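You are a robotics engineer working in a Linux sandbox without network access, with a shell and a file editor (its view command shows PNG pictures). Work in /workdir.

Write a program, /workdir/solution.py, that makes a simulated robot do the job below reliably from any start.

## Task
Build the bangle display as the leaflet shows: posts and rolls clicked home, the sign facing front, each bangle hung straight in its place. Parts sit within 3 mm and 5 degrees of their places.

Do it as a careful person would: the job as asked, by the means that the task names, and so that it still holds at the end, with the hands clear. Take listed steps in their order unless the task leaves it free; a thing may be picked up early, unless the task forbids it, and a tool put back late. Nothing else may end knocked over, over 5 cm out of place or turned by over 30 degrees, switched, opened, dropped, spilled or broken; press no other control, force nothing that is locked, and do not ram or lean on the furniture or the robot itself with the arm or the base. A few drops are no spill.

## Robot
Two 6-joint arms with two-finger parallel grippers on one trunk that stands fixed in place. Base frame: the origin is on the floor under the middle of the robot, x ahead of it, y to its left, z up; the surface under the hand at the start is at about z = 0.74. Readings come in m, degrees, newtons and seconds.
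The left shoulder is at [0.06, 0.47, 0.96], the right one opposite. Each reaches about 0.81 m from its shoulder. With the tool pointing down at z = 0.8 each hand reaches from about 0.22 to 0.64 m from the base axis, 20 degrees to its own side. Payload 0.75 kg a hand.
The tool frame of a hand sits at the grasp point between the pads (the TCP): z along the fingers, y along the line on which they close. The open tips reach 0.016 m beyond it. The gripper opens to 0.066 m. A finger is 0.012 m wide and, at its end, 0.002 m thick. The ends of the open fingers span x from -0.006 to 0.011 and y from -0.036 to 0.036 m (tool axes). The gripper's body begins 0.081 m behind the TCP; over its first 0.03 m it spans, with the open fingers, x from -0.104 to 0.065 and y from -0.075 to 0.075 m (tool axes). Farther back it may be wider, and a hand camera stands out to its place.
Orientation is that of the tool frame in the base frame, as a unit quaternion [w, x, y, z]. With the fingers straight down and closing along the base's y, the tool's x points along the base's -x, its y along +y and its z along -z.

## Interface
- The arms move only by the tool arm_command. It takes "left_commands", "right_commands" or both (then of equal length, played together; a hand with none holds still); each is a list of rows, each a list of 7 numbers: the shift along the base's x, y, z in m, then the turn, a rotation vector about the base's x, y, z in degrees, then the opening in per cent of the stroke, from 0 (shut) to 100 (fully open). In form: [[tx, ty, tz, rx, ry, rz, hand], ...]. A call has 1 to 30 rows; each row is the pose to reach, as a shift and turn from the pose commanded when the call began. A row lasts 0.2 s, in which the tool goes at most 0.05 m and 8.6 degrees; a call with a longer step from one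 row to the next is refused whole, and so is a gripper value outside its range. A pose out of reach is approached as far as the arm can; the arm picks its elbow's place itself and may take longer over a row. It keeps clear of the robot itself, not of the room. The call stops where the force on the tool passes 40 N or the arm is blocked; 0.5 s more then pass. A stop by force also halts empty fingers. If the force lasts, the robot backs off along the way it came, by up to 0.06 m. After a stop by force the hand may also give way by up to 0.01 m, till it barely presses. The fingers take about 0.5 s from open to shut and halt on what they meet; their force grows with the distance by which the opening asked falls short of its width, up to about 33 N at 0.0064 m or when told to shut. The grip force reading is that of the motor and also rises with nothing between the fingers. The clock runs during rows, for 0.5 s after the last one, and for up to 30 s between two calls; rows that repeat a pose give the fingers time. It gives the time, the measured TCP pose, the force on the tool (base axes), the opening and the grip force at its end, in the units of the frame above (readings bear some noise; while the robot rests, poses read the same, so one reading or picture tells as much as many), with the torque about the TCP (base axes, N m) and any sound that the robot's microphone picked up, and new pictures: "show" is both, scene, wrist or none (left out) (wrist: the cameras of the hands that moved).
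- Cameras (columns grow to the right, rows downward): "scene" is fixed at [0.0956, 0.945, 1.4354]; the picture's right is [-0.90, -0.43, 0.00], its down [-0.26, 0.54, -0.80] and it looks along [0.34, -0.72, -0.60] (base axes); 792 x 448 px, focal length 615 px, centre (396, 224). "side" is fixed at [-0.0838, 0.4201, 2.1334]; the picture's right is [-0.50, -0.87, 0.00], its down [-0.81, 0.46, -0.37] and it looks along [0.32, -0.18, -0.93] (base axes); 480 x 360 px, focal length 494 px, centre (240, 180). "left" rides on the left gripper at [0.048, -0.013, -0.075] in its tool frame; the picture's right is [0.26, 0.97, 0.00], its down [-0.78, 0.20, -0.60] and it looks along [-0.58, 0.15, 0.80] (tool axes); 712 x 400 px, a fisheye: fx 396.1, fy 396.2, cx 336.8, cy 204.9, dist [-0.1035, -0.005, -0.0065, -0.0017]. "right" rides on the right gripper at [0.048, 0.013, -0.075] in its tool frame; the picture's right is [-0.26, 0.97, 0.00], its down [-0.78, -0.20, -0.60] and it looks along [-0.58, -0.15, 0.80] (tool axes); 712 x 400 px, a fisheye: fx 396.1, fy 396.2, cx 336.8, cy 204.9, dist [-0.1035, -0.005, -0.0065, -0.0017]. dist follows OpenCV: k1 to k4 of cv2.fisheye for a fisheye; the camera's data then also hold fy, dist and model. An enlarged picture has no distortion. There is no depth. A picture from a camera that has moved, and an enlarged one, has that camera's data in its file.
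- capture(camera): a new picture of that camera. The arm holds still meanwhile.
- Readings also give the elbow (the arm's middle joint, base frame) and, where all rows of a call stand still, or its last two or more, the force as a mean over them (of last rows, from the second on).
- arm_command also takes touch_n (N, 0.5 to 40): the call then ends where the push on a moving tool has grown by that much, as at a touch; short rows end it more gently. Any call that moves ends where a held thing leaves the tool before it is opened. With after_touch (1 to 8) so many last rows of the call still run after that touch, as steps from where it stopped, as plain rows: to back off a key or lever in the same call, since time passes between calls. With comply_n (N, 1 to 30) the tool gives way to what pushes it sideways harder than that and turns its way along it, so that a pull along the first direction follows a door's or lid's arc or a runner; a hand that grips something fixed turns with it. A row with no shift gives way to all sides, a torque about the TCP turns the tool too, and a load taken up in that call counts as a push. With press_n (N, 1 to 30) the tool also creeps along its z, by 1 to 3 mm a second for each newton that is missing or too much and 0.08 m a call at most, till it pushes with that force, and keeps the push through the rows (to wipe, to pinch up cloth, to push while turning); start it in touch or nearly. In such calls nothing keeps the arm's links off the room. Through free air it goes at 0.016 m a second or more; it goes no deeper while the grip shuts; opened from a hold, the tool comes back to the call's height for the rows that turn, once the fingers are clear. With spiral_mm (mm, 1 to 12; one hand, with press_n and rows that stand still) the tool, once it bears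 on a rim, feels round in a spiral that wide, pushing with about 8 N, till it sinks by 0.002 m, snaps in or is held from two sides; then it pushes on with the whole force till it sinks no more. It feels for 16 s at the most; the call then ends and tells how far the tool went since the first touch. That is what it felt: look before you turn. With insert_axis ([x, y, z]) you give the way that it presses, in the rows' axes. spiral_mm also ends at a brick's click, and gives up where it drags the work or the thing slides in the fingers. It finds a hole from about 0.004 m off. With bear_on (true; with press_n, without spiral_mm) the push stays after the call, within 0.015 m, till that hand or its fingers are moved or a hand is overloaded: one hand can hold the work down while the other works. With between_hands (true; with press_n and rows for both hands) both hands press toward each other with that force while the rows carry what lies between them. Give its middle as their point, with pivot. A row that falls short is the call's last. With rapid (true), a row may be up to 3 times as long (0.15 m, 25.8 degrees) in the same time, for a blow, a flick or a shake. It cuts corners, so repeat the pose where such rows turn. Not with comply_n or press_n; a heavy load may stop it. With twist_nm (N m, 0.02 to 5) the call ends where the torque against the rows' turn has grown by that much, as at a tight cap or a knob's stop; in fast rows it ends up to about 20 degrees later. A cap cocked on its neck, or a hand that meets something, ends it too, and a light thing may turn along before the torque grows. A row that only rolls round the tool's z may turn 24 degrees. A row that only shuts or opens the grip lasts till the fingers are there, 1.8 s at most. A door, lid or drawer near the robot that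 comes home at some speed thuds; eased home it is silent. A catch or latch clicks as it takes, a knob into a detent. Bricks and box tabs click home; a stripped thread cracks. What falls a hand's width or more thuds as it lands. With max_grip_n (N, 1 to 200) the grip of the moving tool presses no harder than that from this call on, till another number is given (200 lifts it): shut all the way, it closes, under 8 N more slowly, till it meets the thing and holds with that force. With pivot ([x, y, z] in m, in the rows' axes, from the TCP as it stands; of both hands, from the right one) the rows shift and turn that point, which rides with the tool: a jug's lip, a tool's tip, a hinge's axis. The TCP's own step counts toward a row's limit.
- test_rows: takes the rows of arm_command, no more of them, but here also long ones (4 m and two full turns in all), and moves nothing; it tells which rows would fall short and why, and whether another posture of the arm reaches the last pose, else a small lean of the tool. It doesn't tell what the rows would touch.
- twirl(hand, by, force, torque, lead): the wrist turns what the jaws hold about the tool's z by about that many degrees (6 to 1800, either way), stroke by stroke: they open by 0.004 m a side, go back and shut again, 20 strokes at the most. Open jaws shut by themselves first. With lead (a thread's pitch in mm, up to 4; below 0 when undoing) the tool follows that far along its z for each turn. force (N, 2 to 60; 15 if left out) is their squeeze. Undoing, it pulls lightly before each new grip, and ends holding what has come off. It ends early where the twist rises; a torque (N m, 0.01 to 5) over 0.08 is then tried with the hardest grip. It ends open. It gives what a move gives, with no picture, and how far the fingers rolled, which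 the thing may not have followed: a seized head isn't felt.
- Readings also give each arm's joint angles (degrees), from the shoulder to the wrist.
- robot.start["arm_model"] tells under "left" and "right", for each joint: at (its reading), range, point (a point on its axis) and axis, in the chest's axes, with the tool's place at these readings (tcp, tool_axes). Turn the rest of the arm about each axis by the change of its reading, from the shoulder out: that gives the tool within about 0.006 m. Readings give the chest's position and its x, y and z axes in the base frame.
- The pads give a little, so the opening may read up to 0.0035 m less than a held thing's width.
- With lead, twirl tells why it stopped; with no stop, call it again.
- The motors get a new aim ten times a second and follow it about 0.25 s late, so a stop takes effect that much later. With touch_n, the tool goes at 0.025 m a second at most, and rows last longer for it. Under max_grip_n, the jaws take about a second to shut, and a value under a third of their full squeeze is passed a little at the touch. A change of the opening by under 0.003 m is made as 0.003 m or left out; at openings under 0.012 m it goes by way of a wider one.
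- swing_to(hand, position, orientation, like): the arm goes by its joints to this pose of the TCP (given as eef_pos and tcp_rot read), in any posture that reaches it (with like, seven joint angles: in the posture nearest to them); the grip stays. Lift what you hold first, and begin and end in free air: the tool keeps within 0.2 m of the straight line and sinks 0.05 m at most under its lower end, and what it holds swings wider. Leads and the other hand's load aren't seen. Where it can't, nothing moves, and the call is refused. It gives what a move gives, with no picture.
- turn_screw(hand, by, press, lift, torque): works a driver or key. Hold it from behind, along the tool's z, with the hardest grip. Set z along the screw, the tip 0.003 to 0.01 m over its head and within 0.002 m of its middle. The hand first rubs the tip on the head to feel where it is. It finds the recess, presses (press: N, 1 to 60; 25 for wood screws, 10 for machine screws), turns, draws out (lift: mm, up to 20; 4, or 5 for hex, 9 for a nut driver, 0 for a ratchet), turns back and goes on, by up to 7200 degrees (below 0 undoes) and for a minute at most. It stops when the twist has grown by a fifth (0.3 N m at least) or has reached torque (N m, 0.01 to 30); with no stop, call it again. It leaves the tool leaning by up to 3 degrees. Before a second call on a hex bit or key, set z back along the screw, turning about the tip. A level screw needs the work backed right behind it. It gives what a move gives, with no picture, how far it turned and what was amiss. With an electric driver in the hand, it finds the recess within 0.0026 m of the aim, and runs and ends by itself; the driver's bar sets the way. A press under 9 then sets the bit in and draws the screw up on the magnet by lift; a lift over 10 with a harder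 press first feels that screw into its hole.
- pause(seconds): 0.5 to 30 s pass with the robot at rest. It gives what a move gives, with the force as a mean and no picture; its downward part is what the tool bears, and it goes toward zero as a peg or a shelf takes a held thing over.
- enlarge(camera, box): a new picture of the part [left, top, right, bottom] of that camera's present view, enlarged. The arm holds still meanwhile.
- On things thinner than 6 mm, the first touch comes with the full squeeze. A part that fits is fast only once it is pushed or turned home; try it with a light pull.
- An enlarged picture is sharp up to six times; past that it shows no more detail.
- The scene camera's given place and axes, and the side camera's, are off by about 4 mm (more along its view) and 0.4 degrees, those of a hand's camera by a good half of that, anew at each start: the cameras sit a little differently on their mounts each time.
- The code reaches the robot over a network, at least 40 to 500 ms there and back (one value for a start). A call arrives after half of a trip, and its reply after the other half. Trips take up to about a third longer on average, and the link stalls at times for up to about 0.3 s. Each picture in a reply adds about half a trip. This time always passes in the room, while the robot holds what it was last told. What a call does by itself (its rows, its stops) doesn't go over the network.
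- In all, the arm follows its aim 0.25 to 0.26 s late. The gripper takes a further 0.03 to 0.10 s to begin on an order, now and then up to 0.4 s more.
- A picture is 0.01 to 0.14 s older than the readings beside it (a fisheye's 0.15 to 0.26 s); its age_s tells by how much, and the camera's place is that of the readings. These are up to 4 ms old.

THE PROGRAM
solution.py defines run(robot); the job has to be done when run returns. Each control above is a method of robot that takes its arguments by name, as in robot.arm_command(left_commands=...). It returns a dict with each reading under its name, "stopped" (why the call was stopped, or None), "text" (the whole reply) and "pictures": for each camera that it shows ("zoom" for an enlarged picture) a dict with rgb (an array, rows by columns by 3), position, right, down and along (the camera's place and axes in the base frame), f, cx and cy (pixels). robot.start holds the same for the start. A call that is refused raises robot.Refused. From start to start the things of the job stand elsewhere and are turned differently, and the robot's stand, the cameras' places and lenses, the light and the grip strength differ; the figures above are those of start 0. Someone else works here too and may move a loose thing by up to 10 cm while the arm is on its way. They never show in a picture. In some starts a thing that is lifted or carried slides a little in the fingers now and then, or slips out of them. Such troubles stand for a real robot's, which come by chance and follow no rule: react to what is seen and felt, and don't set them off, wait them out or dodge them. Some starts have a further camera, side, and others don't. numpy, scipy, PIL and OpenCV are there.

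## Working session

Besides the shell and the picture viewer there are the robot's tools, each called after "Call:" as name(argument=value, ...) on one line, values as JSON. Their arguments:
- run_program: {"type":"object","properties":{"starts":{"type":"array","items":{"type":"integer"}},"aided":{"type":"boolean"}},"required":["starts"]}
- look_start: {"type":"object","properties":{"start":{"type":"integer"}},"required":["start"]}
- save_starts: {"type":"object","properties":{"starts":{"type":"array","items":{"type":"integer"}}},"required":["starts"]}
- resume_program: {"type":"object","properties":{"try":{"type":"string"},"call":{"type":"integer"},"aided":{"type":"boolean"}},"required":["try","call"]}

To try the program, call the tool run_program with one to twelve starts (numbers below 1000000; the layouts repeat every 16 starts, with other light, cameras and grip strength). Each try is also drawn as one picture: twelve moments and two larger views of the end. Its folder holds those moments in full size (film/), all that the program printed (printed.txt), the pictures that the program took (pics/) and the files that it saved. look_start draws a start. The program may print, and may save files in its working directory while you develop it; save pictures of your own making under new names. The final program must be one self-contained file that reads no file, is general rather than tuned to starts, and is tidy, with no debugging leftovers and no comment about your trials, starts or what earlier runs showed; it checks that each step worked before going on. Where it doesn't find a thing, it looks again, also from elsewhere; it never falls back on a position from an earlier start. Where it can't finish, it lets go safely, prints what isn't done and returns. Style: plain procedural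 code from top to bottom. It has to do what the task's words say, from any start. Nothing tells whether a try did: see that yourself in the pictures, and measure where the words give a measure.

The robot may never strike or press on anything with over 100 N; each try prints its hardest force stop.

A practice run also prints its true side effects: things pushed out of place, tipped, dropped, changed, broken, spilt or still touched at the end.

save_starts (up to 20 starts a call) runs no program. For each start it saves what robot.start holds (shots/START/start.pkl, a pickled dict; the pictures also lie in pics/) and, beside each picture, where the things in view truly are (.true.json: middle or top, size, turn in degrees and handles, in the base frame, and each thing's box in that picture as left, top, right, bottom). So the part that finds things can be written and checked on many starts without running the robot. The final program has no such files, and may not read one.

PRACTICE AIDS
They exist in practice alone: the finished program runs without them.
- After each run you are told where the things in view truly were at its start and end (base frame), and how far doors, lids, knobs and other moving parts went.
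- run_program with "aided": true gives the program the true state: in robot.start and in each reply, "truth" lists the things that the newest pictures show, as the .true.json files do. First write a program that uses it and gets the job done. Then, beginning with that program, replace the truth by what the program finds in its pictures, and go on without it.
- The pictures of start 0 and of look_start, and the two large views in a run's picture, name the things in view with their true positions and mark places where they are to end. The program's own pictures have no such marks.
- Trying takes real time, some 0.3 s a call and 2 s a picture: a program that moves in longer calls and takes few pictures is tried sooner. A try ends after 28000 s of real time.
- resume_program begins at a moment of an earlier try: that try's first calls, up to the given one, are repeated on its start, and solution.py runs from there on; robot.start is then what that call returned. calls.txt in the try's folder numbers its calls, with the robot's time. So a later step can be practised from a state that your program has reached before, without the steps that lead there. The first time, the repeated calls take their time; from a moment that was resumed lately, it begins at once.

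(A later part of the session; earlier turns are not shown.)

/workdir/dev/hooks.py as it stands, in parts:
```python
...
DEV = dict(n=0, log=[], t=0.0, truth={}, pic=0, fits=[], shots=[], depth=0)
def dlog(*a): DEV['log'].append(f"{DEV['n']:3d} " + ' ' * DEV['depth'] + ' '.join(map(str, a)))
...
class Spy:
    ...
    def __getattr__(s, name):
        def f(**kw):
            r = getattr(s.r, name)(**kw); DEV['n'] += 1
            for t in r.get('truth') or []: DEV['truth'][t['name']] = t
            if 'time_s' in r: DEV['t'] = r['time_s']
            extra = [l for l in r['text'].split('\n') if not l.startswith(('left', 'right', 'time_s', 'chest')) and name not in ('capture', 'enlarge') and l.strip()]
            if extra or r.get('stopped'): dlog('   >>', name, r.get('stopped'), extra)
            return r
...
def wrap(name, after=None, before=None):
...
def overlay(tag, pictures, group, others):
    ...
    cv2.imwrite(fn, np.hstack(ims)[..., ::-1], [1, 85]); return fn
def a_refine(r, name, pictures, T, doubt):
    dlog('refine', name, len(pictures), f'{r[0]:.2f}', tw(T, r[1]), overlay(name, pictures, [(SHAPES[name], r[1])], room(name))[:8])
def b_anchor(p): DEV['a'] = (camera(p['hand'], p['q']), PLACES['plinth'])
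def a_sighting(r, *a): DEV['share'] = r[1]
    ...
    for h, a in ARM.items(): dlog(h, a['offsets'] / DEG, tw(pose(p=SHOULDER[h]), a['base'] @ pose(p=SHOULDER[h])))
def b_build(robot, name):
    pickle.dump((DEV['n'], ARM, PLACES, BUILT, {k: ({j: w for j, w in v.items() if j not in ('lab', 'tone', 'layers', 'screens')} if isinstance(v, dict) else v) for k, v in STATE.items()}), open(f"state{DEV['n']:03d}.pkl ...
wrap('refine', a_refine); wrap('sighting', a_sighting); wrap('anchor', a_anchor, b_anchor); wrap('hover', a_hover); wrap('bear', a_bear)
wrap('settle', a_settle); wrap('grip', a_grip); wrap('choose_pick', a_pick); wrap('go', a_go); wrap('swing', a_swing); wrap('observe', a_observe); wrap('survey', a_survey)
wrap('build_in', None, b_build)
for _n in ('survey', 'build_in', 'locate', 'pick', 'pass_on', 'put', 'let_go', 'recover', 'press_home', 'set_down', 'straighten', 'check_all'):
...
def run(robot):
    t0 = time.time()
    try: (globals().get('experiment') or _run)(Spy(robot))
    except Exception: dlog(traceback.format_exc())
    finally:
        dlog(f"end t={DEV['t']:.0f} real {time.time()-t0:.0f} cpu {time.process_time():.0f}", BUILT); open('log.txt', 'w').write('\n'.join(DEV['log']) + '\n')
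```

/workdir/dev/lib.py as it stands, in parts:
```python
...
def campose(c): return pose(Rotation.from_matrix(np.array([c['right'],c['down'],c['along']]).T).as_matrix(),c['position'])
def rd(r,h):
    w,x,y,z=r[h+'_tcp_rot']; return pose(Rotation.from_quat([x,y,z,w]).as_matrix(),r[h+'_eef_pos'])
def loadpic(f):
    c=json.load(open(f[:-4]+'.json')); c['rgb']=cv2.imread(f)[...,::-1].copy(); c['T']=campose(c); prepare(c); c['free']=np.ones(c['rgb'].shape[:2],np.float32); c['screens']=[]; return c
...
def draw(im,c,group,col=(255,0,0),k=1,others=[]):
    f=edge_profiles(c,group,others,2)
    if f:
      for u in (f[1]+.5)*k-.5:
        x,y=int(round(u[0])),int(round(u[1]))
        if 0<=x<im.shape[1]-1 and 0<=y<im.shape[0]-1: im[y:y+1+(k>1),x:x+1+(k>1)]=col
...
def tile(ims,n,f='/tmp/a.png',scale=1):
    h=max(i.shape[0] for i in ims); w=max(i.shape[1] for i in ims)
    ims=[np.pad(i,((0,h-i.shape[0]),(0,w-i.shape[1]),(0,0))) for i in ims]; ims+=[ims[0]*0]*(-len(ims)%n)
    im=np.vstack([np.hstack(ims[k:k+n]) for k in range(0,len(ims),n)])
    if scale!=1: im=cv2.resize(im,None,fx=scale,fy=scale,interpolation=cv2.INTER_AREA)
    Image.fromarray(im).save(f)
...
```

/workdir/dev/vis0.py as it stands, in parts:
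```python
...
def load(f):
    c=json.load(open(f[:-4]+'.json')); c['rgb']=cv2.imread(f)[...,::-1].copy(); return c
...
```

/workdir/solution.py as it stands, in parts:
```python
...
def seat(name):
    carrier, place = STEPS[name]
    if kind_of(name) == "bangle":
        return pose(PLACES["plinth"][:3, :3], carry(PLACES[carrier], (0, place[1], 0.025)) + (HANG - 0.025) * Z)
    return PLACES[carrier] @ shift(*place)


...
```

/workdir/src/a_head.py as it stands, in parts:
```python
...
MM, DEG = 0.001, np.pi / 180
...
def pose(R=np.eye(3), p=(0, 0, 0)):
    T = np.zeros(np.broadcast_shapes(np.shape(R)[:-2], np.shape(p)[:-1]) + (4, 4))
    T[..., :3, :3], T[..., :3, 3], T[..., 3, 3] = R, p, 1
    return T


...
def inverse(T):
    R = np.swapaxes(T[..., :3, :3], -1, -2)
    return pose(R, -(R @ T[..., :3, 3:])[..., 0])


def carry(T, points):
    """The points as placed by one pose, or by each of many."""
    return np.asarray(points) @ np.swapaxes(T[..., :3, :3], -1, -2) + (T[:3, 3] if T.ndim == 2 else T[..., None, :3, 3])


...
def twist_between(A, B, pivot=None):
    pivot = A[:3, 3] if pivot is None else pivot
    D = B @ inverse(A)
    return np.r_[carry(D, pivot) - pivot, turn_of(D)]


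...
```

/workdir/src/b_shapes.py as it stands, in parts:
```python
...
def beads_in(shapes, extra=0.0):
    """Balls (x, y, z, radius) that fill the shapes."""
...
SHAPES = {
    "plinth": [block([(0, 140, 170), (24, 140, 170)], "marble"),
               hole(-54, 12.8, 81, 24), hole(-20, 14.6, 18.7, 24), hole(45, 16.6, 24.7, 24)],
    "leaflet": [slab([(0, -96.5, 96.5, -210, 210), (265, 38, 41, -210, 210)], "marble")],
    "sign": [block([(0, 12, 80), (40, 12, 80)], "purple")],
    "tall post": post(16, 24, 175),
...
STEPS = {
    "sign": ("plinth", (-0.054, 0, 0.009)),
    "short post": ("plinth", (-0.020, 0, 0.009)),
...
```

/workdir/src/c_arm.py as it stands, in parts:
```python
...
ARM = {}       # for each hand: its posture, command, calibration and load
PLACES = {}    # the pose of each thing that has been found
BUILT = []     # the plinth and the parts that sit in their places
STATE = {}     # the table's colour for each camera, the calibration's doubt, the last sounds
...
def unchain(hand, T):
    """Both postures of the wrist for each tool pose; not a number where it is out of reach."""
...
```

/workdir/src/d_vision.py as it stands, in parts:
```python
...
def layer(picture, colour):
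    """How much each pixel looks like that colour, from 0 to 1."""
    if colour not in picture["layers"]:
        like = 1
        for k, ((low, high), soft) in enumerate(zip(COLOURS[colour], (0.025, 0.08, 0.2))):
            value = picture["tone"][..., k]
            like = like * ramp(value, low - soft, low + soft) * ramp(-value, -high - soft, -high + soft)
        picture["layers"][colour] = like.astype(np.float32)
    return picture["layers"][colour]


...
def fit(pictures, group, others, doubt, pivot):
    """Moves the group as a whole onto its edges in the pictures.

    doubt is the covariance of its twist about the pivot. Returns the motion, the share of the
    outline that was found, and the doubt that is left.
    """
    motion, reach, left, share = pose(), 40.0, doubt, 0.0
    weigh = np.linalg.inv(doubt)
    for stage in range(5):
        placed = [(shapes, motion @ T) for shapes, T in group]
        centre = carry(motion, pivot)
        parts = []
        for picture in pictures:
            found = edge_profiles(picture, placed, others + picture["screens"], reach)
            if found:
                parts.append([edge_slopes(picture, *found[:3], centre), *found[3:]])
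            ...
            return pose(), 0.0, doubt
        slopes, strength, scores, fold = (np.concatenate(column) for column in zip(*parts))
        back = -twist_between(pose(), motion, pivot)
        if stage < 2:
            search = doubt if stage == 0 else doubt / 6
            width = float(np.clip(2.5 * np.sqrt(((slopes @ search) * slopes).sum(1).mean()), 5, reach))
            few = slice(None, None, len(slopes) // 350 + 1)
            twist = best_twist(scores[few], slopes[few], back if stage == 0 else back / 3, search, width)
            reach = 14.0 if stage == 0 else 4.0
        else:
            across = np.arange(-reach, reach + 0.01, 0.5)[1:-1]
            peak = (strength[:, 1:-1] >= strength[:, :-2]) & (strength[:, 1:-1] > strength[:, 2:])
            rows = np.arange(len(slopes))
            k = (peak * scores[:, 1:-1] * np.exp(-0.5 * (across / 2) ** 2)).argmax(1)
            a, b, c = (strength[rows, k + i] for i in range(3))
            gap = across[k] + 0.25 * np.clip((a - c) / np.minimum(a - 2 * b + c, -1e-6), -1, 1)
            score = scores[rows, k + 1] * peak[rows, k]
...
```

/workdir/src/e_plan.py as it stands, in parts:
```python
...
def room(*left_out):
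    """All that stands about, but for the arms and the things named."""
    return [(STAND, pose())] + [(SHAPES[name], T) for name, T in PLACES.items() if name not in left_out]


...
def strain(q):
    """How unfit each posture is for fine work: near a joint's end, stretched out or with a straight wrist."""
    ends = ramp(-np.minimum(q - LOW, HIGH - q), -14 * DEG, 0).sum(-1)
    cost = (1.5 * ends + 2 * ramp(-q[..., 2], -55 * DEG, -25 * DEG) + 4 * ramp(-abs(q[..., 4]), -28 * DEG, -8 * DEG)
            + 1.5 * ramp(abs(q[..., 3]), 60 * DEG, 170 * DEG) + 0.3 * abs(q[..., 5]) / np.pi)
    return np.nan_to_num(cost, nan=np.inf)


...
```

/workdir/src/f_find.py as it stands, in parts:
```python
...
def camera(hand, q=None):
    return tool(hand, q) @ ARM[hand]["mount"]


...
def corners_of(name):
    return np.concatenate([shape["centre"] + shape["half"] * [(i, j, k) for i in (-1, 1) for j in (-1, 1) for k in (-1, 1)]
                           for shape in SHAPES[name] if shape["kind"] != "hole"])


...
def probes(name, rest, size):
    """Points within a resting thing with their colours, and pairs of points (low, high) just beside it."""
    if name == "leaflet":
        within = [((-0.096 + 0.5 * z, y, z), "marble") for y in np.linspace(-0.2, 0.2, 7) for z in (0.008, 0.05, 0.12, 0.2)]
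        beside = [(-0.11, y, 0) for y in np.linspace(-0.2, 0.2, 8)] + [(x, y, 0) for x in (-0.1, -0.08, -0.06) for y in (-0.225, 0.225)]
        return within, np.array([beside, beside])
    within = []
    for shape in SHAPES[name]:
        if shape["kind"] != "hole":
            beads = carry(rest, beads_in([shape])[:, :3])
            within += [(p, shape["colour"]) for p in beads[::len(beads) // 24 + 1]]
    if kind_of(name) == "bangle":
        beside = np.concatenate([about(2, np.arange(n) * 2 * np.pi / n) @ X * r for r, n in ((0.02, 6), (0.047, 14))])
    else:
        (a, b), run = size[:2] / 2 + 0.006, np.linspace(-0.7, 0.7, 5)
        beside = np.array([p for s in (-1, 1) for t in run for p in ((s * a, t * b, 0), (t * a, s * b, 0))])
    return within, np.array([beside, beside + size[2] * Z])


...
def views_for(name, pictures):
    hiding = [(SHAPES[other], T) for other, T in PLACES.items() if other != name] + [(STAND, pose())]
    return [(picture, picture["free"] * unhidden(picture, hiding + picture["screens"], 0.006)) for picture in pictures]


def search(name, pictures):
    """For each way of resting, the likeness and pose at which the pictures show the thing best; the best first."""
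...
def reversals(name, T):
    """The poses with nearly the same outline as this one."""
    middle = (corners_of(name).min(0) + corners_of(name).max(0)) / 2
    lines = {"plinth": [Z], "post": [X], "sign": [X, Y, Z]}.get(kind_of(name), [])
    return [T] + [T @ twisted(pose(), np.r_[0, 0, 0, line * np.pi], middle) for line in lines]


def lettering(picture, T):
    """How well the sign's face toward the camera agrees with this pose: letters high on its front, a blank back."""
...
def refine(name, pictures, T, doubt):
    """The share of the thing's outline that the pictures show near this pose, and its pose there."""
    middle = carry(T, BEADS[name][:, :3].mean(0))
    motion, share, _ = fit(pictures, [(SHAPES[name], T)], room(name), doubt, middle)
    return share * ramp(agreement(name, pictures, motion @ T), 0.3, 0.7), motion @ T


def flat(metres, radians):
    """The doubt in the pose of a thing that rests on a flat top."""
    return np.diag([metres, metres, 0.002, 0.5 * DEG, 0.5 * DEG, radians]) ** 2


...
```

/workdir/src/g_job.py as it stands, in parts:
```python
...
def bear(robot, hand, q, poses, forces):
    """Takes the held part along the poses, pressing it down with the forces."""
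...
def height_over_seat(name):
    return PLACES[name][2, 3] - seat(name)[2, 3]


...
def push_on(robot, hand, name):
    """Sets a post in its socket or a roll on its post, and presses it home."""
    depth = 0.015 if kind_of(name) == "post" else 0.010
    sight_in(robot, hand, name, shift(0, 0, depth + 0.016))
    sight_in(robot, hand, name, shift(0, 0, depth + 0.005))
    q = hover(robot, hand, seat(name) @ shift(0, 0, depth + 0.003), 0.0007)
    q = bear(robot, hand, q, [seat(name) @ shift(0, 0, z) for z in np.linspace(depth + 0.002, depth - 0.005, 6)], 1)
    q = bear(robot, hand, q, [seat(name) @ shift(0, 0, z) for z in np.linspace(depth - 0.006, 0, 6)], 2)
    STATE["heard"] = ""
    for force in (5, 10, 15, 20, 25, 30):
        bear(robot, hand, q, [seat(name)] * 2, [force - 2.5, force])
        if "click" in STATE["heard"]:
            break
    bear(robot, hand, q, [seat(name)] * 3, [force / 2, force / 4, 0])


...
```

```bash
cd /workdir && ls runs/009_start3 | head -60; ls runs/009_start3/pics | tail -20; tail -40 runs/009_start3/log.txt | cut -c1-200
```

```text
calls.txt
film
film.png
log.txt
o016_001_anchor.jpg
o028_002_anchor.jpg
o036_003_anchor.jpg
o038_004_sign.jpg
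o038_005_sign.jpg
o038_006_sign.jpg
o038_007_sign.jpg
o038_008_sign.jpg
o038_009_sign.jpg
o038_010_sign.jpg
o038_011_sign.jpg
o041_012_sign.jpg
o041_013_sign.jpg
o041_014_sign.jpg
o041_015_sign.jpg
o041_016_sign.jpg
o041_017_sign.jpg
o041_018_sign.jpg
o041_019_sign.jpg
o044_020_sign.jpg
o044_021_sign.jpg
o044_022_sign.jpg
o044_023_sign.jpg
o044_024_sign.jpg
o044_025_sign.jpg
o044_026_sign.jpg
o044_027_sign.jpg
o047_028_sign.jpg
o047_029_sign.jpg
o047_030_sign.jpg
o047_031_sign.jpg
o047_032_sign.jpg
o047_033_sign.jpg
o047_034_sign.jpg
o047_035_sign.jpg
o049_036_sign.jpg
o049_037_sign.jpg
o049_038_sign.jpg
o049_039_sign.jpg
o049_040_sign.jpg
o049_041_sign.jpg
o049_042_sign.jpg
o049_043_sign.jpg
o051_044_sign.jpg
o051_045_sign.jpg
o051_046_sign.jpg
o051_047_sign.jpg
o051_048_sign.jpg
o051_049_sign.jpg
o051_050_sign.jpg
o051_051_sign.jpg
o053_052_sign.jpg
o053_053_sign.jpg
o053_054_sign.jpg
o053_055_sign.jpg
o053_056_sign.jpg
060_zoom.json
060_zoom.png
061_right.json
061_right.png
064_zoom.json
064_zoom.png
065_left.json
065_left.png
066_zoom.json
066_zoom.png
067_right.json
067_right.png
068_zoom.json
068_zoom.png
069_left.json
069_left.png
070_zoom.json
070_zoom.png
071_right.json
071_right.png
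 51   refine sign 1 0.06 [-6.02  1.44 -0.08]mm [ 0.02  0.19 -1.57]deg o051_044
 51   refine sign 1 0.04 [-5.74  0.4  -0.43]mm [ 0.01  0.2  -0.71]deg o051_045
 51   refine sign 1 0.04 [-5.73  0.97 -0.07]mm [-0.02  0.2  -0.81]deg o051_046
 51   refine sign 1 0.03 [-5.83 -0.35  0.44]mm [-0.02  0.16 -0.46]deg o051_047
 51   refine sign 1 0.02 [ 0.71  1.01 -0.41]mm [ 0.01  0.01 -0.2 ]deg o051_048
 51   refine sign 1 0.03 [ 1.43  0.54 -0.34]mm [ 0.02 -0.    0.49]deg o051_049
 51   refine sign 1 0.03 [ 0.62  0.82 -0.02]mm [-0.14 -0.07 -0.37]deg o051_050
 51   refine sign 1 0.02 [ 0.75 -0.   -0.53]mm [0.06 0.06 0.91]deg o051_051
 53   refine sign 1 0.16 [-3.88  2.17  1.33]mm [-0.07 -0.1  -2.81]deg o053_052
 53   refine sign 1 0.17 [-3.94  2.02  1.46]mm [-0.06 -0.08 -2.79]deg o053_053
 53   refine sign 1 0.17 [-3.95  2.11  1.42]mm [-0.05 -0.05 -2.69]deg o053_054
 53   refine sign 1 0.18 [-4.07  2.93  0.35]mm [-0.08 -0.06 -2.2 ]deg o053_055
 53   refine sign 1 0.07 [-0.48  1.09  0.07]mm [-0.09 -0.04 -0.75]deg o053_056
 53   refine sign 1 0.09 [-0.3   0.08 -0.14]mm [ 0.07  0.03 -1.09]deg o053_057
 53   refine sign 1 0.08 [-0.12 -0.55 -0.22]mm [ 0.02  0.   -1.13]deg o053_058
 53   refine sign 1 0.07 [-0.39  0.41  0.48]mm [-0.01 -0.03 -0.98]deg o053_059
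 54   SETBACK the sign is not to be found
 54 Traceback (most recent call last):
  File "solution.py", line 1670, in run
    try: (globals().get('experiment') or _run)(Spy(robot))
         ~~~~~~~~~~~~~~~~~~~~~~~~~~~~~~~~~~~~~^^^^^^^^^^^^
  File "solution.py", line 1582, in run
    build_in(robot, name)
    ~~~~~~~~^^^^^^^^^^^^^
  File "solution.py", line 1616, in g
    try: return f(*a, **k)
                ~^^^^^^^^^
  File "solution.py", line 1608, in g
    r = f(*a, **k)
  File "solution.py", line 1552, in build_in
    locate(robot, name)
    ~~~~~~^^^^^^^^^^^^^
  File "solution.py", line 1616, in g
    try: return f(*a, **k)
                ~^^^^^^^^^
  File "solution.py", line 1356, in locate
    raise Setback(f"the {name} is not to be found")
<run_path>.Setback: the sign is not to be found

 54 end t=129 real 160 cpu 10 ['plinth']
```

View /workdir/runs/009_start3/o038_004_sign.jpg

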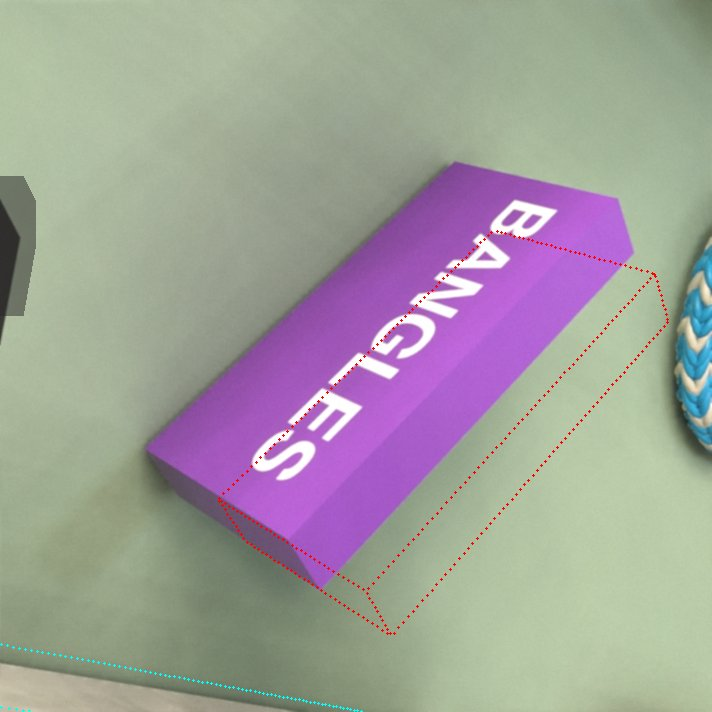

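```bash
cd /workdir && cat runs/009_start3/pics/060_zoom.json | head -c 1500; echo; cat runs/009_start3/pics/061_right.json | head -c 1500; echo; grep -n -i "enlarge" runs/009_start3/calls.txt | head -3; ls runs/009_start3/pics | head -50 | tr '\n' ' '
```

```text
{"position": [0.3576, -0.1696, 0.8887], "right": [0.1722, 0.6476, 0.7423], "down": [0.9851, -0.1122, -0.1307], "along": [-0.0013, 0.7537, -0.6571], "f": 1133.5, "cx": 432.3, "cy": 529.8, "age_s": 0.172}
{"position": [0.3575, -0.1696, 0.8886], "right": [0.1728, 0.6477, 0.7421], "down": [0.985, -0.1123, -0.1312], "along": [-0.0016, 0.7536, -0.6573], "f": 396.1, "cx": 336.8, "cy": 204.9, "fy": 396.2, "dist": [-0.1035, -0.005, -0.0065, -0.0017], "model": "fisheye", "age_s": 0.192}
38:38 112.2 s enlarge
41:41 120.0 s enlarge
44:44 124.3 s enlarge
000_left.json 000_left.png 000_right.json 000_right.png 000_scene.json 000_scene.png 000_side.json 000_side.png 007_left.json 007_left.png 010_left.json 010_left.png 013_left.json 013_left.png 017_right.json 017_right.png 020_right.json 020_right.png 023_right.json 023_right.png 027_left.json 027_left.png 030_left.json 030_left.png 032_left.json 032_left.png 036_right.json 036_right.png 039_right.json 039_right.png 044_left.json 044_left.png 046_left.json 046_left.png 050_right.json 050_right.png 053_zoom.json 053_zoom.png 054_right.json 054_right.png 057_zoom.json 057_zoom.png 058_left.json 058_left.png 060_zoom.json 060_zoom.png 061_right.json 061_right.png 064_zoom.json 064_zoom.png 
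```

```bash
cd /workdir && df -h . | tail -1; ls runs/009_start3/*.pkl; cat > dev/t1.py <<'E'
exec(open('/workdir/dev/lib.py').read())
n,A,P,B,S=pickle.load(open(glob.glob('runs/009_start3/state*.pkl')[0],'rb'))
ARM.update(A);PLACES.update(P);BUILT[:]=B;STATE.update(S)
c=loadpic('runs/009_start3/pics/053_zoom.png')
s0=json.load(open('runs/009_start3/pics/000_right.json'))
st=pickle.load(open('shots/3/start.pkl','rb'))
m0=inverse(rd(st,'right'))@campose(st['pictures']['right'])
q=unchain('right',c['T']@inverse(m0)); print(q/DEG); q=q[strain(q).argmin()]
c['T']=camera('right',q)
print(PLACES['sign'])
im=c['rgb'].copy()
v=views_for('sign',[c])
for m,T in search('sign',[c]):
    print(m,T); draw(im,c,[(SHAPES['sign'],T)])
draw(im,c,[(SHAPES['sign'],PLACES['sign'])],(0,255,0))
tile([im,np.dstack([v[0][1]*255]*3).astype(np.uint8),np.dstack([layer(c,'purple')*255,layer(c,'table')*255,v[0][1]*0]).astype(np.uint8)],3,scale=.6)
E
python3 dev/t1.py
```

```text
/dev/vda        252G  1.8G   80G   3% /
runs/009_start3/state036.pkl
[[  41.     40.39   83.43   42.77   76.17  -31.33]
 [  41.     40.39   83.43 -137.23  -76.17  148.67]]
[[ 0.49 -0.87  0.    0.31]
 [ 0.87  0.49  0.    0.  ]
 [ 0.    0.    1.    0.74]
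 [ 0.    0.    0.    1.  ]]
0.8314699784310556 [[-0.47  0.88  0.    0.32]
 [-0.88 -0.47  0.    0.03]
 [ 0.    0.    1.    0.74]
 [ 0.    0.    0.    1.  ]]
0.6704910869183749 [[ 0.   -0.88  0.48  0.31]
 [ 0.    0.48  0.88  0.  ]
 [-1.    0.    0.    0.75]
 [ 0.    0.    0.    1.  ]]
```

View /tmp/a.png

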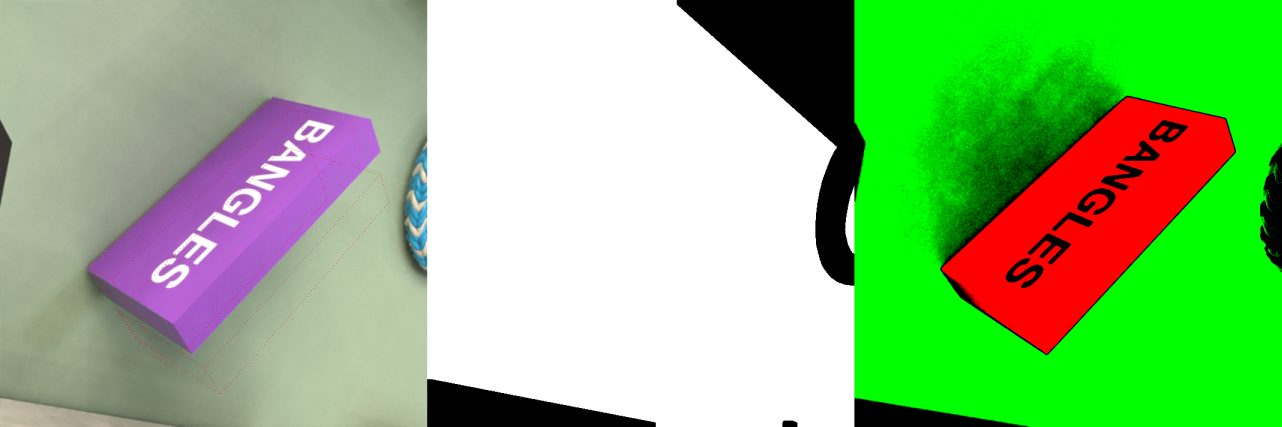

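```bash
cd /workdir && python3 - <<'E'
import re
p='src/f_find.py'; s=open(p).read()
s=s.replace('''            beads = carry(rest, beads_in([shape])[:, :3])
            within += [(p, shape["colour"]) for p in beads[::len(beads) // 24 + 1]]
''','''            points = beads_in([shape])[:, :3]
            points = points[::len(points) // 20 + 1]
            if shape["kind"] == "solid":
                rim = np.unique(np.r_[shape["a"], shape["b"]], axis=0)
                rim = rim[::len(rim) // 12 + 1]
                points = np.r_[points, rim - (rim - shape["centre"]) / shape["half"] * 0.002]
            within += [(p, shape["colour"]) for p in carry(rest, points)]
''')
open(p,'w').write(s)
p='src/d_vision.py'; s=open(p).read()
s=s.replace('''    motion, reach, left, share = pose(), 40.0, doubt, 0.0
''','''    motion, reach, left, share = pose(), max(40, round(0.065 * pictures[0]["f"])), doubt, 0.0
''')
s=s.replace("reach = 14.0 if stage == 0 else 4.0","reach = round(reach / 3) if stage == 0 else 4")
s=s.replace('''        picture["layers"][colour] = like.astype(np.float32)
''','''        if colour == "purple":
            like = cv2.morphologyEx(like, cv2.MORPH_CLOSE, np.ones((2 * int(0.012 * picture["f"]) + 1,) * 2))
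        picture["layers"][colour] = like.astype(np.float32)
''')
open(p,'w').write(s)
E
cat >> dev/t1.py <<'E'
import time
im=c['rgb'].copy()
for m,T in search('sign',[c]):
    t0=time.time(); sh,U=refine('sign',[c],T,flat(.004,3*DEG)); print(sh,twist_between(T,U)*1e3,time.time()-t0,[lettering(c,V) for V in reversals('sign',U)]); draw(im,c,[(SHAPES['sign'],U)])
tile([im],1,scale=.7)
E
python3 dev/t1.py | tail -4
```

```text
 [-1.    0.    0.    0.75]
 [ 0.    0.    0.    1.  ]]
0.9272727272727272 [-0.1  -2.71  3.76 33.13  3.3  77.21] 0.040106773376464844 [np.float64(0.5246153846153846), np.float64(-0.44461538461538463), np.float64(-0.34461538461538466), np.float64(-0.4246153846153846)]
0.6318181818181818 [ -1.71  -7.33   8.45  15.9   -2.38 -83.05] 0.0392153263092041 [np.float64(0.47846153846153844), np.float64(-0.54), np.float64(-0.44000000000000006), np.float64(-0.3784615384615384)]
```

View /tmp/a.png

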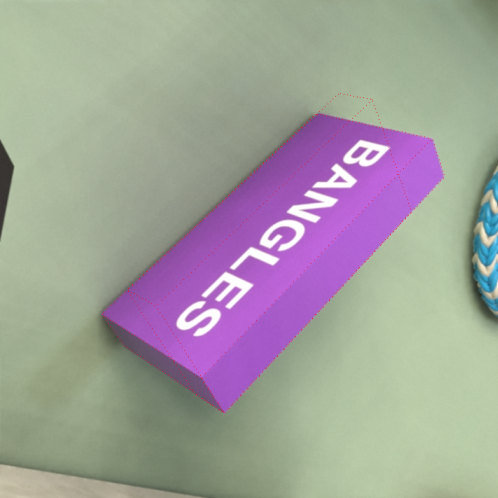

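```bash
cd /workdir && python3 - <<'E'
p='dev/hooks.py'; s=open(p).read()
s=s.replace('''def a_refine(r, name, pictures, T, doubt):
''','''def a_refine(r, name, pictures, T, doubt):
    if DEV.get('quiet'): return
''')
s=s.replace('''def b_build(robot, name):
    pickle.dump((DEV['n'], ARM, PLACES, BUILT, {k: ({j: w for j, w in v.items() if j not in ('lab', 'tone', 'layers', 'screens')} if isinstance(v, dict) else v) for k, v in STATE.items()}), open(f"state{DEV['n']:03d}.pkl", 'wb'))
''','''def slim(v): return {j: (w.astype(np.uint8) if j == 'free' else w) for j, w in v.items() if j not in ('lab', 'tone', 'layers', 'screens', 'rgb')} if isinstance(v, dict) and 'rgb' in v else v
def snapshot(*a, **k):
    import gzip
    pickle.dump((DEV['n'], ARM, PLACES, BUILT, {k: slim(v) for k, v in STATE.items()}), gzip.open(f"state{DEV['n']:03d}.pkl", 'wb', 1))
def restore(f):
    import gzip
    try: n, A, P, B, S = pickle.load(gzip.open(f))
    except OSError: n, A, P, B, S = pickle.load(open(f, 'rb'))
    DEV['n'] = n
    for d, e in ((ARM, A), (PLACES, P), (STATE, S)): d.clear(); d.update(e)
    BUILT[:] = B
    for v in STATE.values():
        if isinstance(v, dict) and 'free' in v: v['free'] = v['free'].astype(np.float32)
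def a_look(r, robot, hand, points=None):
    import gzip
    pickle.dump((dict(slim(r), rgb=r['rgb']), ARM, PLACES, BUILT, {k: v for k, v in STATE.items() if not (isinstance(v, dict) and 'free' in v)}), gzip.open(f"look{DEV['n']:03d}.pkl", 'wb', 1)); DEV['last'] = r
def b_locate(robot, name): DEV['quiet'] = 1
def a_locate(r, robot, name):
    DEV['quiet'] = 0; T = PLACES[name]; t = DEV['truth'].get({'sign': 'name sign'}.get(name, name)); c = carry(T, (corners_of(name).min(0) + corners_of(name).max(0)) / 2)
    dlog('located', name, (c * 1e3).round(), 'err', t and ((c - t['centre']) * 1e3).round(), 'z', T[:3, 2], overlay(name, [DEV['last']], [(SHAPES[name], T)], room(name))[:8])
wrap('look', a_look); wrap('locate', a_locate, b_locate)
''')
s=s.replace("wrap('build_in', None, b_build)","for _n in ('build_in', 'pick', 'put', 'pass_on', 'push_on', 'slot_sign', 'hang'): wrap(_n, None, snapshot)")
open(p,'w').write(s)
E
cat > dev/res <<'E'
#!/bin/bash
# dev/res RUN CALL 'python body'
cd /workdir
f=$(ls -d runs/$1*/state$(printf %03d $2).pkl)
printf "def experiment(robot):\n    restore('/workdir/$f')\n" > /tmp/exp.py
echo "$3" | sed 's/^/    /' >> /tmp/exp.py
dev/mk /tmp/exp.py; dirname $f
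E
chmod +x dev/res; dev/res 009 36 'for name in STEPS: build_in(robot, name)'
```

```text
runs/009_start3
```

Call:
resume_program(try="009_start3", call=36, aided=true)

```text
start 3: the program ran to its end; ended at 354 s after 89 calls; force stops 1, the hardest at 47 N; side effects: display post short is still touched; display sign is still touched; picture: runs/010_start3/film.png
truly, at the start (base frame, m): orange bangle middle [0.299, -0.16, 0.745], turned -83.0 degrees; blue bangle middle [0.26, 0.15, 0.745], turned -94.0 degrees; pink bangle middle [0.394, -0.364, 0.745], turned -116.0 degrees; green bangle middle [0.396, 0.38, 0.745], turned -167.0 degrees; name sign middle [0.314, 0.007, 0.76], turned -28.0 degrees; short post middle [0.388, 0.205, 0.747], turned 179.0 degrees; black roll middle [0.477, 0.217, 0.759], turned -119.0 degrees; tall post middle [0.481, -0.235, 0.748], turned 0.0 degrees; cream roll middle [0.545, -0.193, 0.759], turned -77.0 degrees; marble plinth middle [0.455, 0.0, 0.752], turned -90.0 degrees
truly, at the end (base frame, m): orange bangle middle [0.299, -0.16, 0.745], turned -83.0 degrees; blue bangle middle [0.26, 0.15, 0.745], turned -94.0 degrees; pink bangle middle [0.394, -0.364, 0.745], turned -116.0 degrees; green bangle middle [0.396, 0.38, 0.745], turned -167.0 degrees; name sign middle [0.4, 0.0, 0.77], turned -90.0 degrees; short post middle [0.435, 0.002, 0.8], turned 90.0 degrees; black roll middle [0.477, 0.217, 0.759], turned -119.0 degrees; tall post middle [0.481, -0.235, 0.748], turned 0.0 degrees; cream roll middle [0.545, -0.193, 0.759], turned -77.0 degrees; marble plinth middle [0.455, 0.0, 0.752], turned -90.0 degrees; leaflet middle [0.723, 0.246, 0.873], turned -104.0 degrees
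```

```bash
cd /workdir && cut -c1-230 runs/010_start3/log.txt | head -120
```

```text
 36 build_in sign t=0
 36  locate sign t=0
 38   located sign [307.   8. 763.] err [-7.  1.  3.] z [ 0.   -0.03  1.  ] o038_001
 38  pick sign t=111
 38   choice left z [ 0.21 -0.09 -0.97] y [0.47 0.88 0.02] at [ 0. -2. 40.] [-66.  36.  83.  14.  51. -43.]
 42   refine sign 1 0.99 [-0.32 -0.37  2.31]mm [-1.06  0.59 -0.68]deg o042_002
 44   settle [-0.86  0.58 -0.13]mm [-0.11 -0.14 -0.26]deg F [-3.9  5.6  0.9]
 45   grip left 0 -> 10.9
 46  put sign left t=136
 49   hover miss [-0.67  0.16  0.27]mm [-0.07 -0.16 -0.02]deg F [-1.   0.8  1.1]
 54   refine sign 2 0.91 [-0.78 -2.84 -6.55]mm [ 1.73 -0.1   0.4 ]deg o054_003
 54   observed sign [-3.37 -5.14 26.78]mm [-5.09  5.88  0.67]deg truth ([0.399, -0.003, 0.794], -90.0, 8)
 55   hover miss [-0.1   0.23  1.71]mm [ 0.17 -0.04 -0.32]deg F [ 0.3 -0.1  2.3]
 59   refine sign 2 0.94 [-0.16 -0.13 -0.48]mm [ 0.03 -0.84 -0.07]deg o059_004
 59   observed sign [-2.45 -2.56 34.66]mm [-6.7   5.38 -0.27]deg truth ([0.4, 0.0, 0.802], -90.0, 9)
 60   hover miss [0.08 0.34 0.66]mm [ 0.15 -0.12 -0.18]deg F [0.1 0.5 1.1]
 64   refine sign 2 0.94 [-0.07 -0.44  0.34]mm [-0.22  0.4  -0.04]deg o064_005
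 64   observed sign [-2.42 -2.85 24.23]mm [-6.98  6.53 -0.05]deg truth ([0.401, 0.0, 0.792], -90.0, 10)
 68   hover miss [-0.29 -0.62  0.1 ]mm [-0.2   0.17  0.09]deg F [ 0.6 -0.6  2.4]
 69   bear 2 part-seat [-2.22 -3.45 20.51]mm [-7.07  6.    0.22]deg F[ 0.6 -1.6  6.2] w10.9 dq [0.35 1.43 0.28 0.17 0.11 0.67]
 70   bear 2 part-seat [-0.24 -1.37 15.26]mm [-6.34  5.99 -0.38]deg F[-6.3  5.5  2. ] w10.9 dq [ 0.52  1.16 -0.91  0.05  0.37  0.46]
 71   bear 2 part-seat [ 0.02 -1.19  9.77]mm [-6.38  0.34  0.03]deg F[ 5.7 -6.5 -2.2] w10.9 dq [-0.15 -0.8   0.5   0.04 -0.04 -0.05]
 72   bear 2 part-seat [-1.15 -0.05 10.72]mm [-6.22  0.21  0.21]deg F[  7.3 -11.6  -3.6] w10.9 dq [-0.03 -0.7   0.6   0.66  0.84 -0.19]
 73   bear 2 part-seat [-0.9   0.88  5.14]mm [-0.    0.43  0.08]deg F[-4.4  4.   1.6] w10.9 dq [-0.25  0.94 -0.38  0.51  0.18 -0.36]
 74   bear 2 part-seat [-0.19 -0.11  2.41]mm [0.   0.13 0.04]deg F[-3.2  5.2  4.9] w10.9 dq [-0.17  1.24 -0.28 -0.21 -0.41  0.57]
 75   bear 6 part-seat [-0.14 -0.54  2.03]mm [-0.14  0.09 -0.19]deg F[-3.2  3.4 11.2] w10.9 dq [-0.19  1.7   0.01  0.61 -0.05  0.25]
 75   let_go left t=215
 76    grip left 27 -> 26.9
 80   grip left 66 -> 65.8
 86  refine sign 2 1.00 [-0.02  0.16  0.94]mm [0.12 0.34 0.09]deg o086_006
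 86  observed sign [-0.46 -0.29  0.94]mm [0.12 0.34 0.07]deg truth ([0.401, 0.0, 0.77], -90.0, 0)
 86 build_in short post t=246
 86  locate short post t=246
 88   located short post [385. 206. 751.] err [-3.  1.  4.] z [0.02 1.   0.  ] o088_007
 88  pick short post t=252
 88   choice left z [-0.01 -0.47 -0.88] y [ 1.   -0.02 -0.01] at [-12.   0.  61.] [-24.  23. 119. -44.  37. 107.]
 92   refine short post 1 0.97 [-0.   -0.15 -0.25]mm [-0.17 -0.02 -0.24]deg o092_008
 94   settle [ 0.18 -0.87 -0.6 ]mm [-0.1  -0.19  0.28]deg F [-2.6  1.9  2.9]
 95   grip left 0 -> 16.8
 96  put short post left t=275
 99   hover miss [-0.19 -1.18  0.25]mm [-0.11 -0.01 -0.07]deg F [-2.2  4.7  2. ]
105   refine short post 2 0.89 [ 0.92 -1.76 -0.01]mm [ 0.22 -0.18  0.18]deg o105_009
105   observed short post [ 2.4  -3.73 31.16]mm [-0.04 -0.34  0.16]deg truth ([0.437, -0.003, 0.83], 90.0, 1)
107   hover miss [-0.35 -0.66  1.1 ]mm [-0.   -0.37 -0.04]deg F [-2.5  4.   1.8]
113   anchor right True 0.69 [-0.65 -1.89  1.09]mm [-0.14  0.13 -0.25]deg 
113   refine short post 2 0.94 [ 0.26 -0.23  0.64]mm [0.21 0.12 0.13]deg o113_010
113   observed short post [ 1.42 -0.63 20.64]mm [ 0.15 -0.25  0.19]deg truth ([0.436, 0.0, 0.819], 90.0, 1)
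117   hover miss [ 0.55 -0.23  0.11]mm [-0.2  -0.27  0.15]deg F [-1.8  4.   2.1]
118   bear 1 part-seat [-0.29  0.39  8.77]mm [-0.53  0.28  0.51]deg F[-1.2  3.1  2.1] w16.8 dq [ 0.27  0.82 -0.29 -0.15 -0.31  0.01]
119   bear 2 part-seat [ 0.29 -0.25  3.  ]mm [-0.7   0.28  0.82]deg F[-4.3  6.4  9.3] w16.8 dq [ 0.26  1.29  0.08 -0.36 -0.75 -0.57]
120   bear 5.0 part-seat [ 0.53 -0.67  2.77]mm [-1.46  0.53  1.44]deg F[-2.1  1.7 13.6] w16.8 dq [ 0.19  1.62  0.52 -2.18 -1.25 -0.13]
121      >> arm_command None ['heard: snap']
121   bear 10.0 part-seat [-2.7  -1.34  1.82]mm [-3.27  2.84  2.9 ]deg F[ 0.2  0.9 18.1] w17.1 dq [-0.13  2.85  1.13 -2.94 -1.18 -0.52]
122   bear 15.0 part-seat [-12.56  -3.04 -13.08]mm [-4.34  5.87  3.64]deg F[ 7.1 -7.8 17.3] w16.8 dq [ 0.01  2.73  1.73 -3.74 -0.53 -0.62]
123   bear 20.0 part-seat [-14.45  -4.39 -12.81]mm [-5.76  7.5   4.67]deg F[ 9.8 -8.  24.9] w16.8 dq [-0.3   3.8   2.33 -5.34 -0.65 -1.02]
124   bear 25.0 part-seat [-16.48  -6.45 -12.74]mm [-7.41  9.05  6.1 ]deg F[10.  -8.3 35.5] w17.1 dq [-0.52  4.63  3.31 -6.75 -1.16 -1.2 ]
125      >> arm_command stopped in row 3 (left hand): the force on the tool passed its limit at 47 N (the readings are from after the stop); the commanded pose is now the measured one ['stops so far: 1, the hardest at 47 N', 'stop
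125   SETBACK the left arm was stopped: stopped in row 3 (left hand): the force on the tool passed its limit at 47 N (the readings are from after the stop); the commanded pose is now the measured one
125 Traceback (most recent call last):
  File "solution.py", line 1697, in run
    try: (globals().get('experiment') or _run)(Spy(robot))
         ~~~~~~~~~~~~~~~~~~~~~~~~~~~~~~~~~~~~~^^^^^^^^^^^^
  File "solution.py", line 1703, in experiment
    for name in STEPS: build_in(robot, name)
                       ~~~~~~~~^^^^^^^^^^^^^
  File "solution.py", line 1623, in g
    try: return f(*a, **k)
                ~^^^^^^^^^
  File "solution.py", line 1615, in g
    r = f(*a, **k)
  File "solution.py", line 1560, in build_in
    hand = put(robot, name, pick(robot, name))
  File "solution.py", line 1623, in g
    try: return f(*a, **k)
                ~^^^^^^^^^
  File "solution.py", line 1615, in g
    r = f(*a, **k)
  File "solution.py", line 1544, in put
    push_on(robot, hand, name)
    ~~~~~~~^^^^^^^^^^^^^^^^^^^
  File "solution.py", line 1615, in g
    r = f(*a, **k)
  File "solution.py", line 1511, in push_on
    bear(robot, hand, q, [seat(name)] * 2, [force - 2.5, force])
    ~~~~^^^^^^^^^^^^^^^^^^^^^^^^^^^^^^^^^^^^^^^^^^^^^^^^^^^^^^^^
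  File "solution.py", line 1615, in g
    r = f(*a, **k)
  File "solution.py", line 1465, in bear
    play(robot, hand, [aim + push for aim, push in zip(led(hand, path)[1:], pushes + pushes[-1:])])
    ~~~~^^^^^^^^^^^^^^^^^^^^^^^^^^^^^^^^^^^^^^^^^^^^^^^^^^^^^^^^^^^^^^^^^^^^^^^^^^^^^^^^^^^^^^^^^^^
  File "solution.py", line 375, in play
    check(hand, reply)
    ~~~~~^^^^^^^^^^^^^
  File "solution.py", line 351, in check
    raise Setback(f"the {hand} arm was stopped: {reply['stopped']}")
<run_path>.Setback: the left arm was stopped: stopped in row 3 (left hand): the force on the tool passed its limit at 47 N (the readings are from after the stop); the commanded pose is now the measured one

125 end t=354 real 261 cpu 7 ['plinth', 'sign']
```

View /workdir/runs/010_start3/film.png

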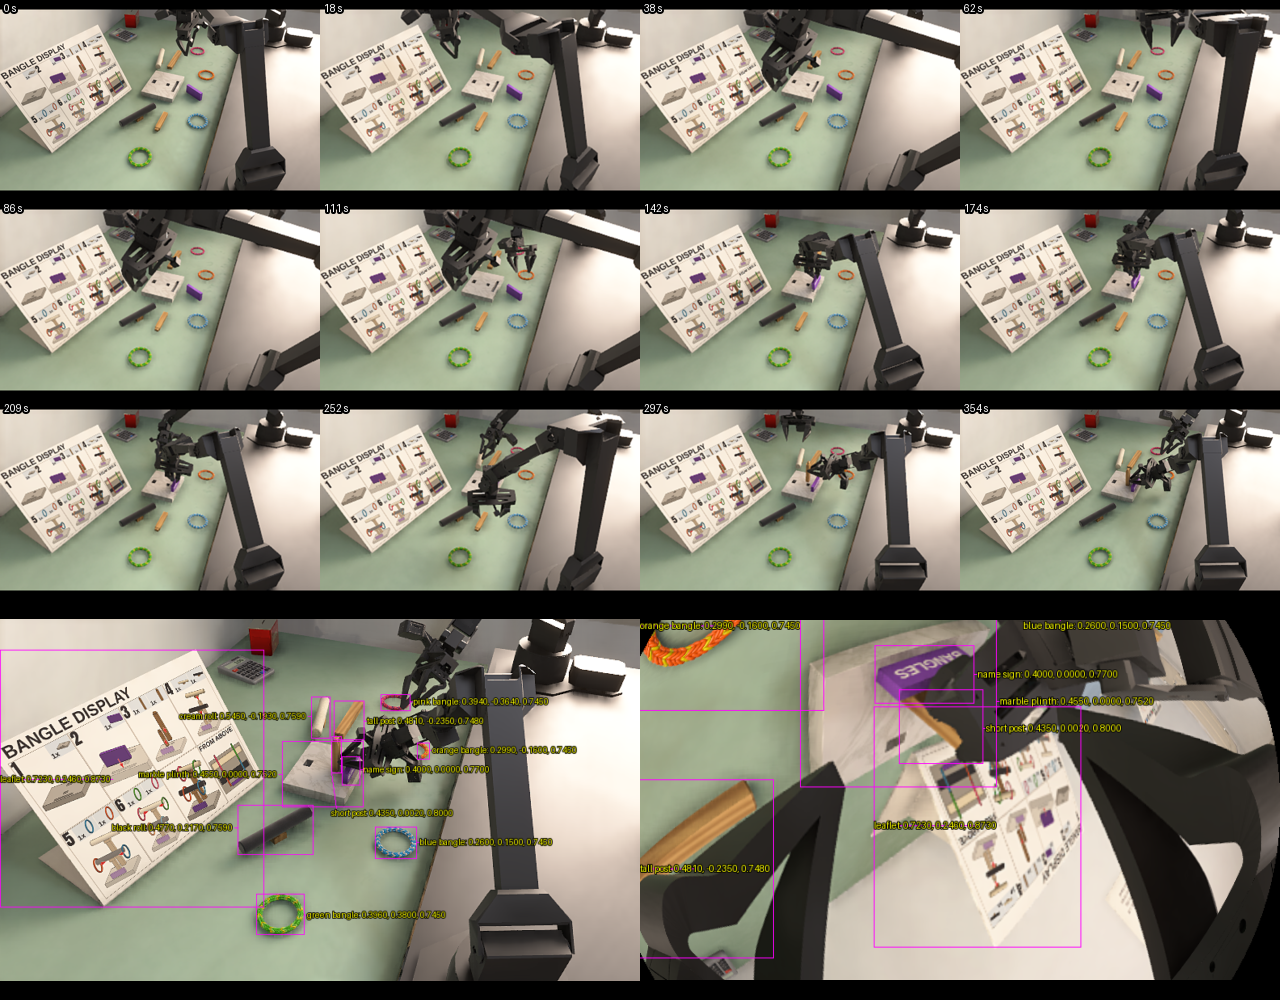

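```bash
cd /workdir && python3 - <<'E'
p='src/b_shapes.py'; s=open(p).read()
s=s.replace("0, 0.009))","0, 0.010))")
open(p,'w').write(s)
p='src/g_job.py'; s=open(p).read()
s=s.replace('depth = 0.015 if','depth = 0.014 if')
s=s.replace('''    for force in (5, 10, 15, 20, 25, 30):
        bear(robot, hand, q, [seat(name)] * 2, [force - 2.5, force])
        if "click" in STATE["heard"]:
            break
''','''    for force in range(4, 22, 2):
        bear(robot, hand, q, [seat(name)] * 2, [force - 1, force])
        if "snap" in STATE["heard"] or height_over_seat(name) < -0.004:
            break
''')
open(p,'w').write(s)
p='dev/hooks.py'; s=open(p).read()
s=s.replace("            if 'time_s' in r: DEV['t'] = r['time_s']\n","            if 'time_s' in r: DEV['t'] = r['time_s']; DEV['fits'].append((DEV['n'], name, kw, {k: v for k, v in r.items() if k not in ('pictures', 'text')}, {h: {k: copy.copy(v) for k, v in a.items()} for h, a in ARM.items()}))\n")
s=s.replace("open('log.txt', 'w')","pickle.dump(DEV['fits'], open('replies.pkl', 'wb')); open('log.txt', 'w')")
s=s.replace("    except Exception: dlog(traceback.format_exc())","    except Exception: dlog(' | '.join(l.strip() for l in traceback.format_exc().split('\\n') if (l.startswith('  File') and not l.endswith(' g')) or not l.startswith(' ')).replace('File \"solution.py\", line ', ''))")
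open(p,'w').write(s)
E
ls runs/010_start3/*.pkl | grep state | tr '\n' ' '; dev/res 010 86 'for name in list(STEPS)[1:]: build_in(robot, name)'; sed -n '84,88p' runs/010_start3/calls.txt
```

```text
runs/010_start3/state036.pkl runs/010_start3/state038.pkl runs/010_start3/state046.pkl runs/010_start3/state047.pkl runs/010_start3/state086.pkl runs/010_start3/state088.pkl runs/010_start3/state096.pkl runs/010_start3/state098.pkl runs/010_start3
84 244.5 s arm_command
85 246.5 s arm_command
86 246.8 s enlarge
87 252.2 s arm_command
88 252.6 s enlarge
```

Call:
resume_program(try="010_start3", call=86, aided=true)

```text
start 3: the program ran to its end; ended at 798 s after 200 calls; force stops 0; side effects: none; picture: runs/011_start3/film.png
truly, at the start (base frame, m): orange bangle middle [0.299, -0.16, 0.745], turned -83.0 degrees; blue bangle middle [0.26, 0.15, 0.745], turned -94.0 degrees; pink bangle middle [0.394, -0.364, 0.745], turned -116.0 degrees; green bangle middle [0.396, 0.38, 0.745], turned -167.0 degrees; name sign middle [0.314, 0.007, 0.76], turned -28.0 degrees; short post middle [0.388, 0.205, 0.747], turned 179.0 degrees; black roll middle [0.477, 0.217, 0.759], turned -119.0 degrees; tall post middle [0.481, -0.235, 0.748], turned 0.0 degrees; cream roll middle [0.545, -0.193, 0.759], turned -77.0 degrees; marble plinth middle [0.455, 0.0, 0.752], turned -90.0 degrees
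truly, at the end (base frame, m): orange bangle middle [0.299, -0.16, 0.745], turned -83.0 degrees; blue bangle middle [0.26, 0.15, 0.745], turned -94.0 degrees; pink bangle middle [0.394, -0.364, 0.745], turned -116.0 degrees; green bangle middle [0.396, 0.38, 0.745], turned -167.0 degrees; name sign middle [0.401, 0.001, 0.77], turned -91.0 degrees; short post middle [0.435, 0.001, 0.8], turned 90.0 degrees; black roll middle [0.435, 0.001, 0.859], turned -91.0 degrees; tall post middle [0.5, 0.0, 0.838], turned 89.0 degrees; cream roll middle [0.541, -0.194, 0.759], turned -77.0 degrees; marble plinth middle [0.455, 0.001, 0.752], turned -90.0 degrees; calculator middle [0.855, -0.38, 0.75], turned -104.0 degrees
```

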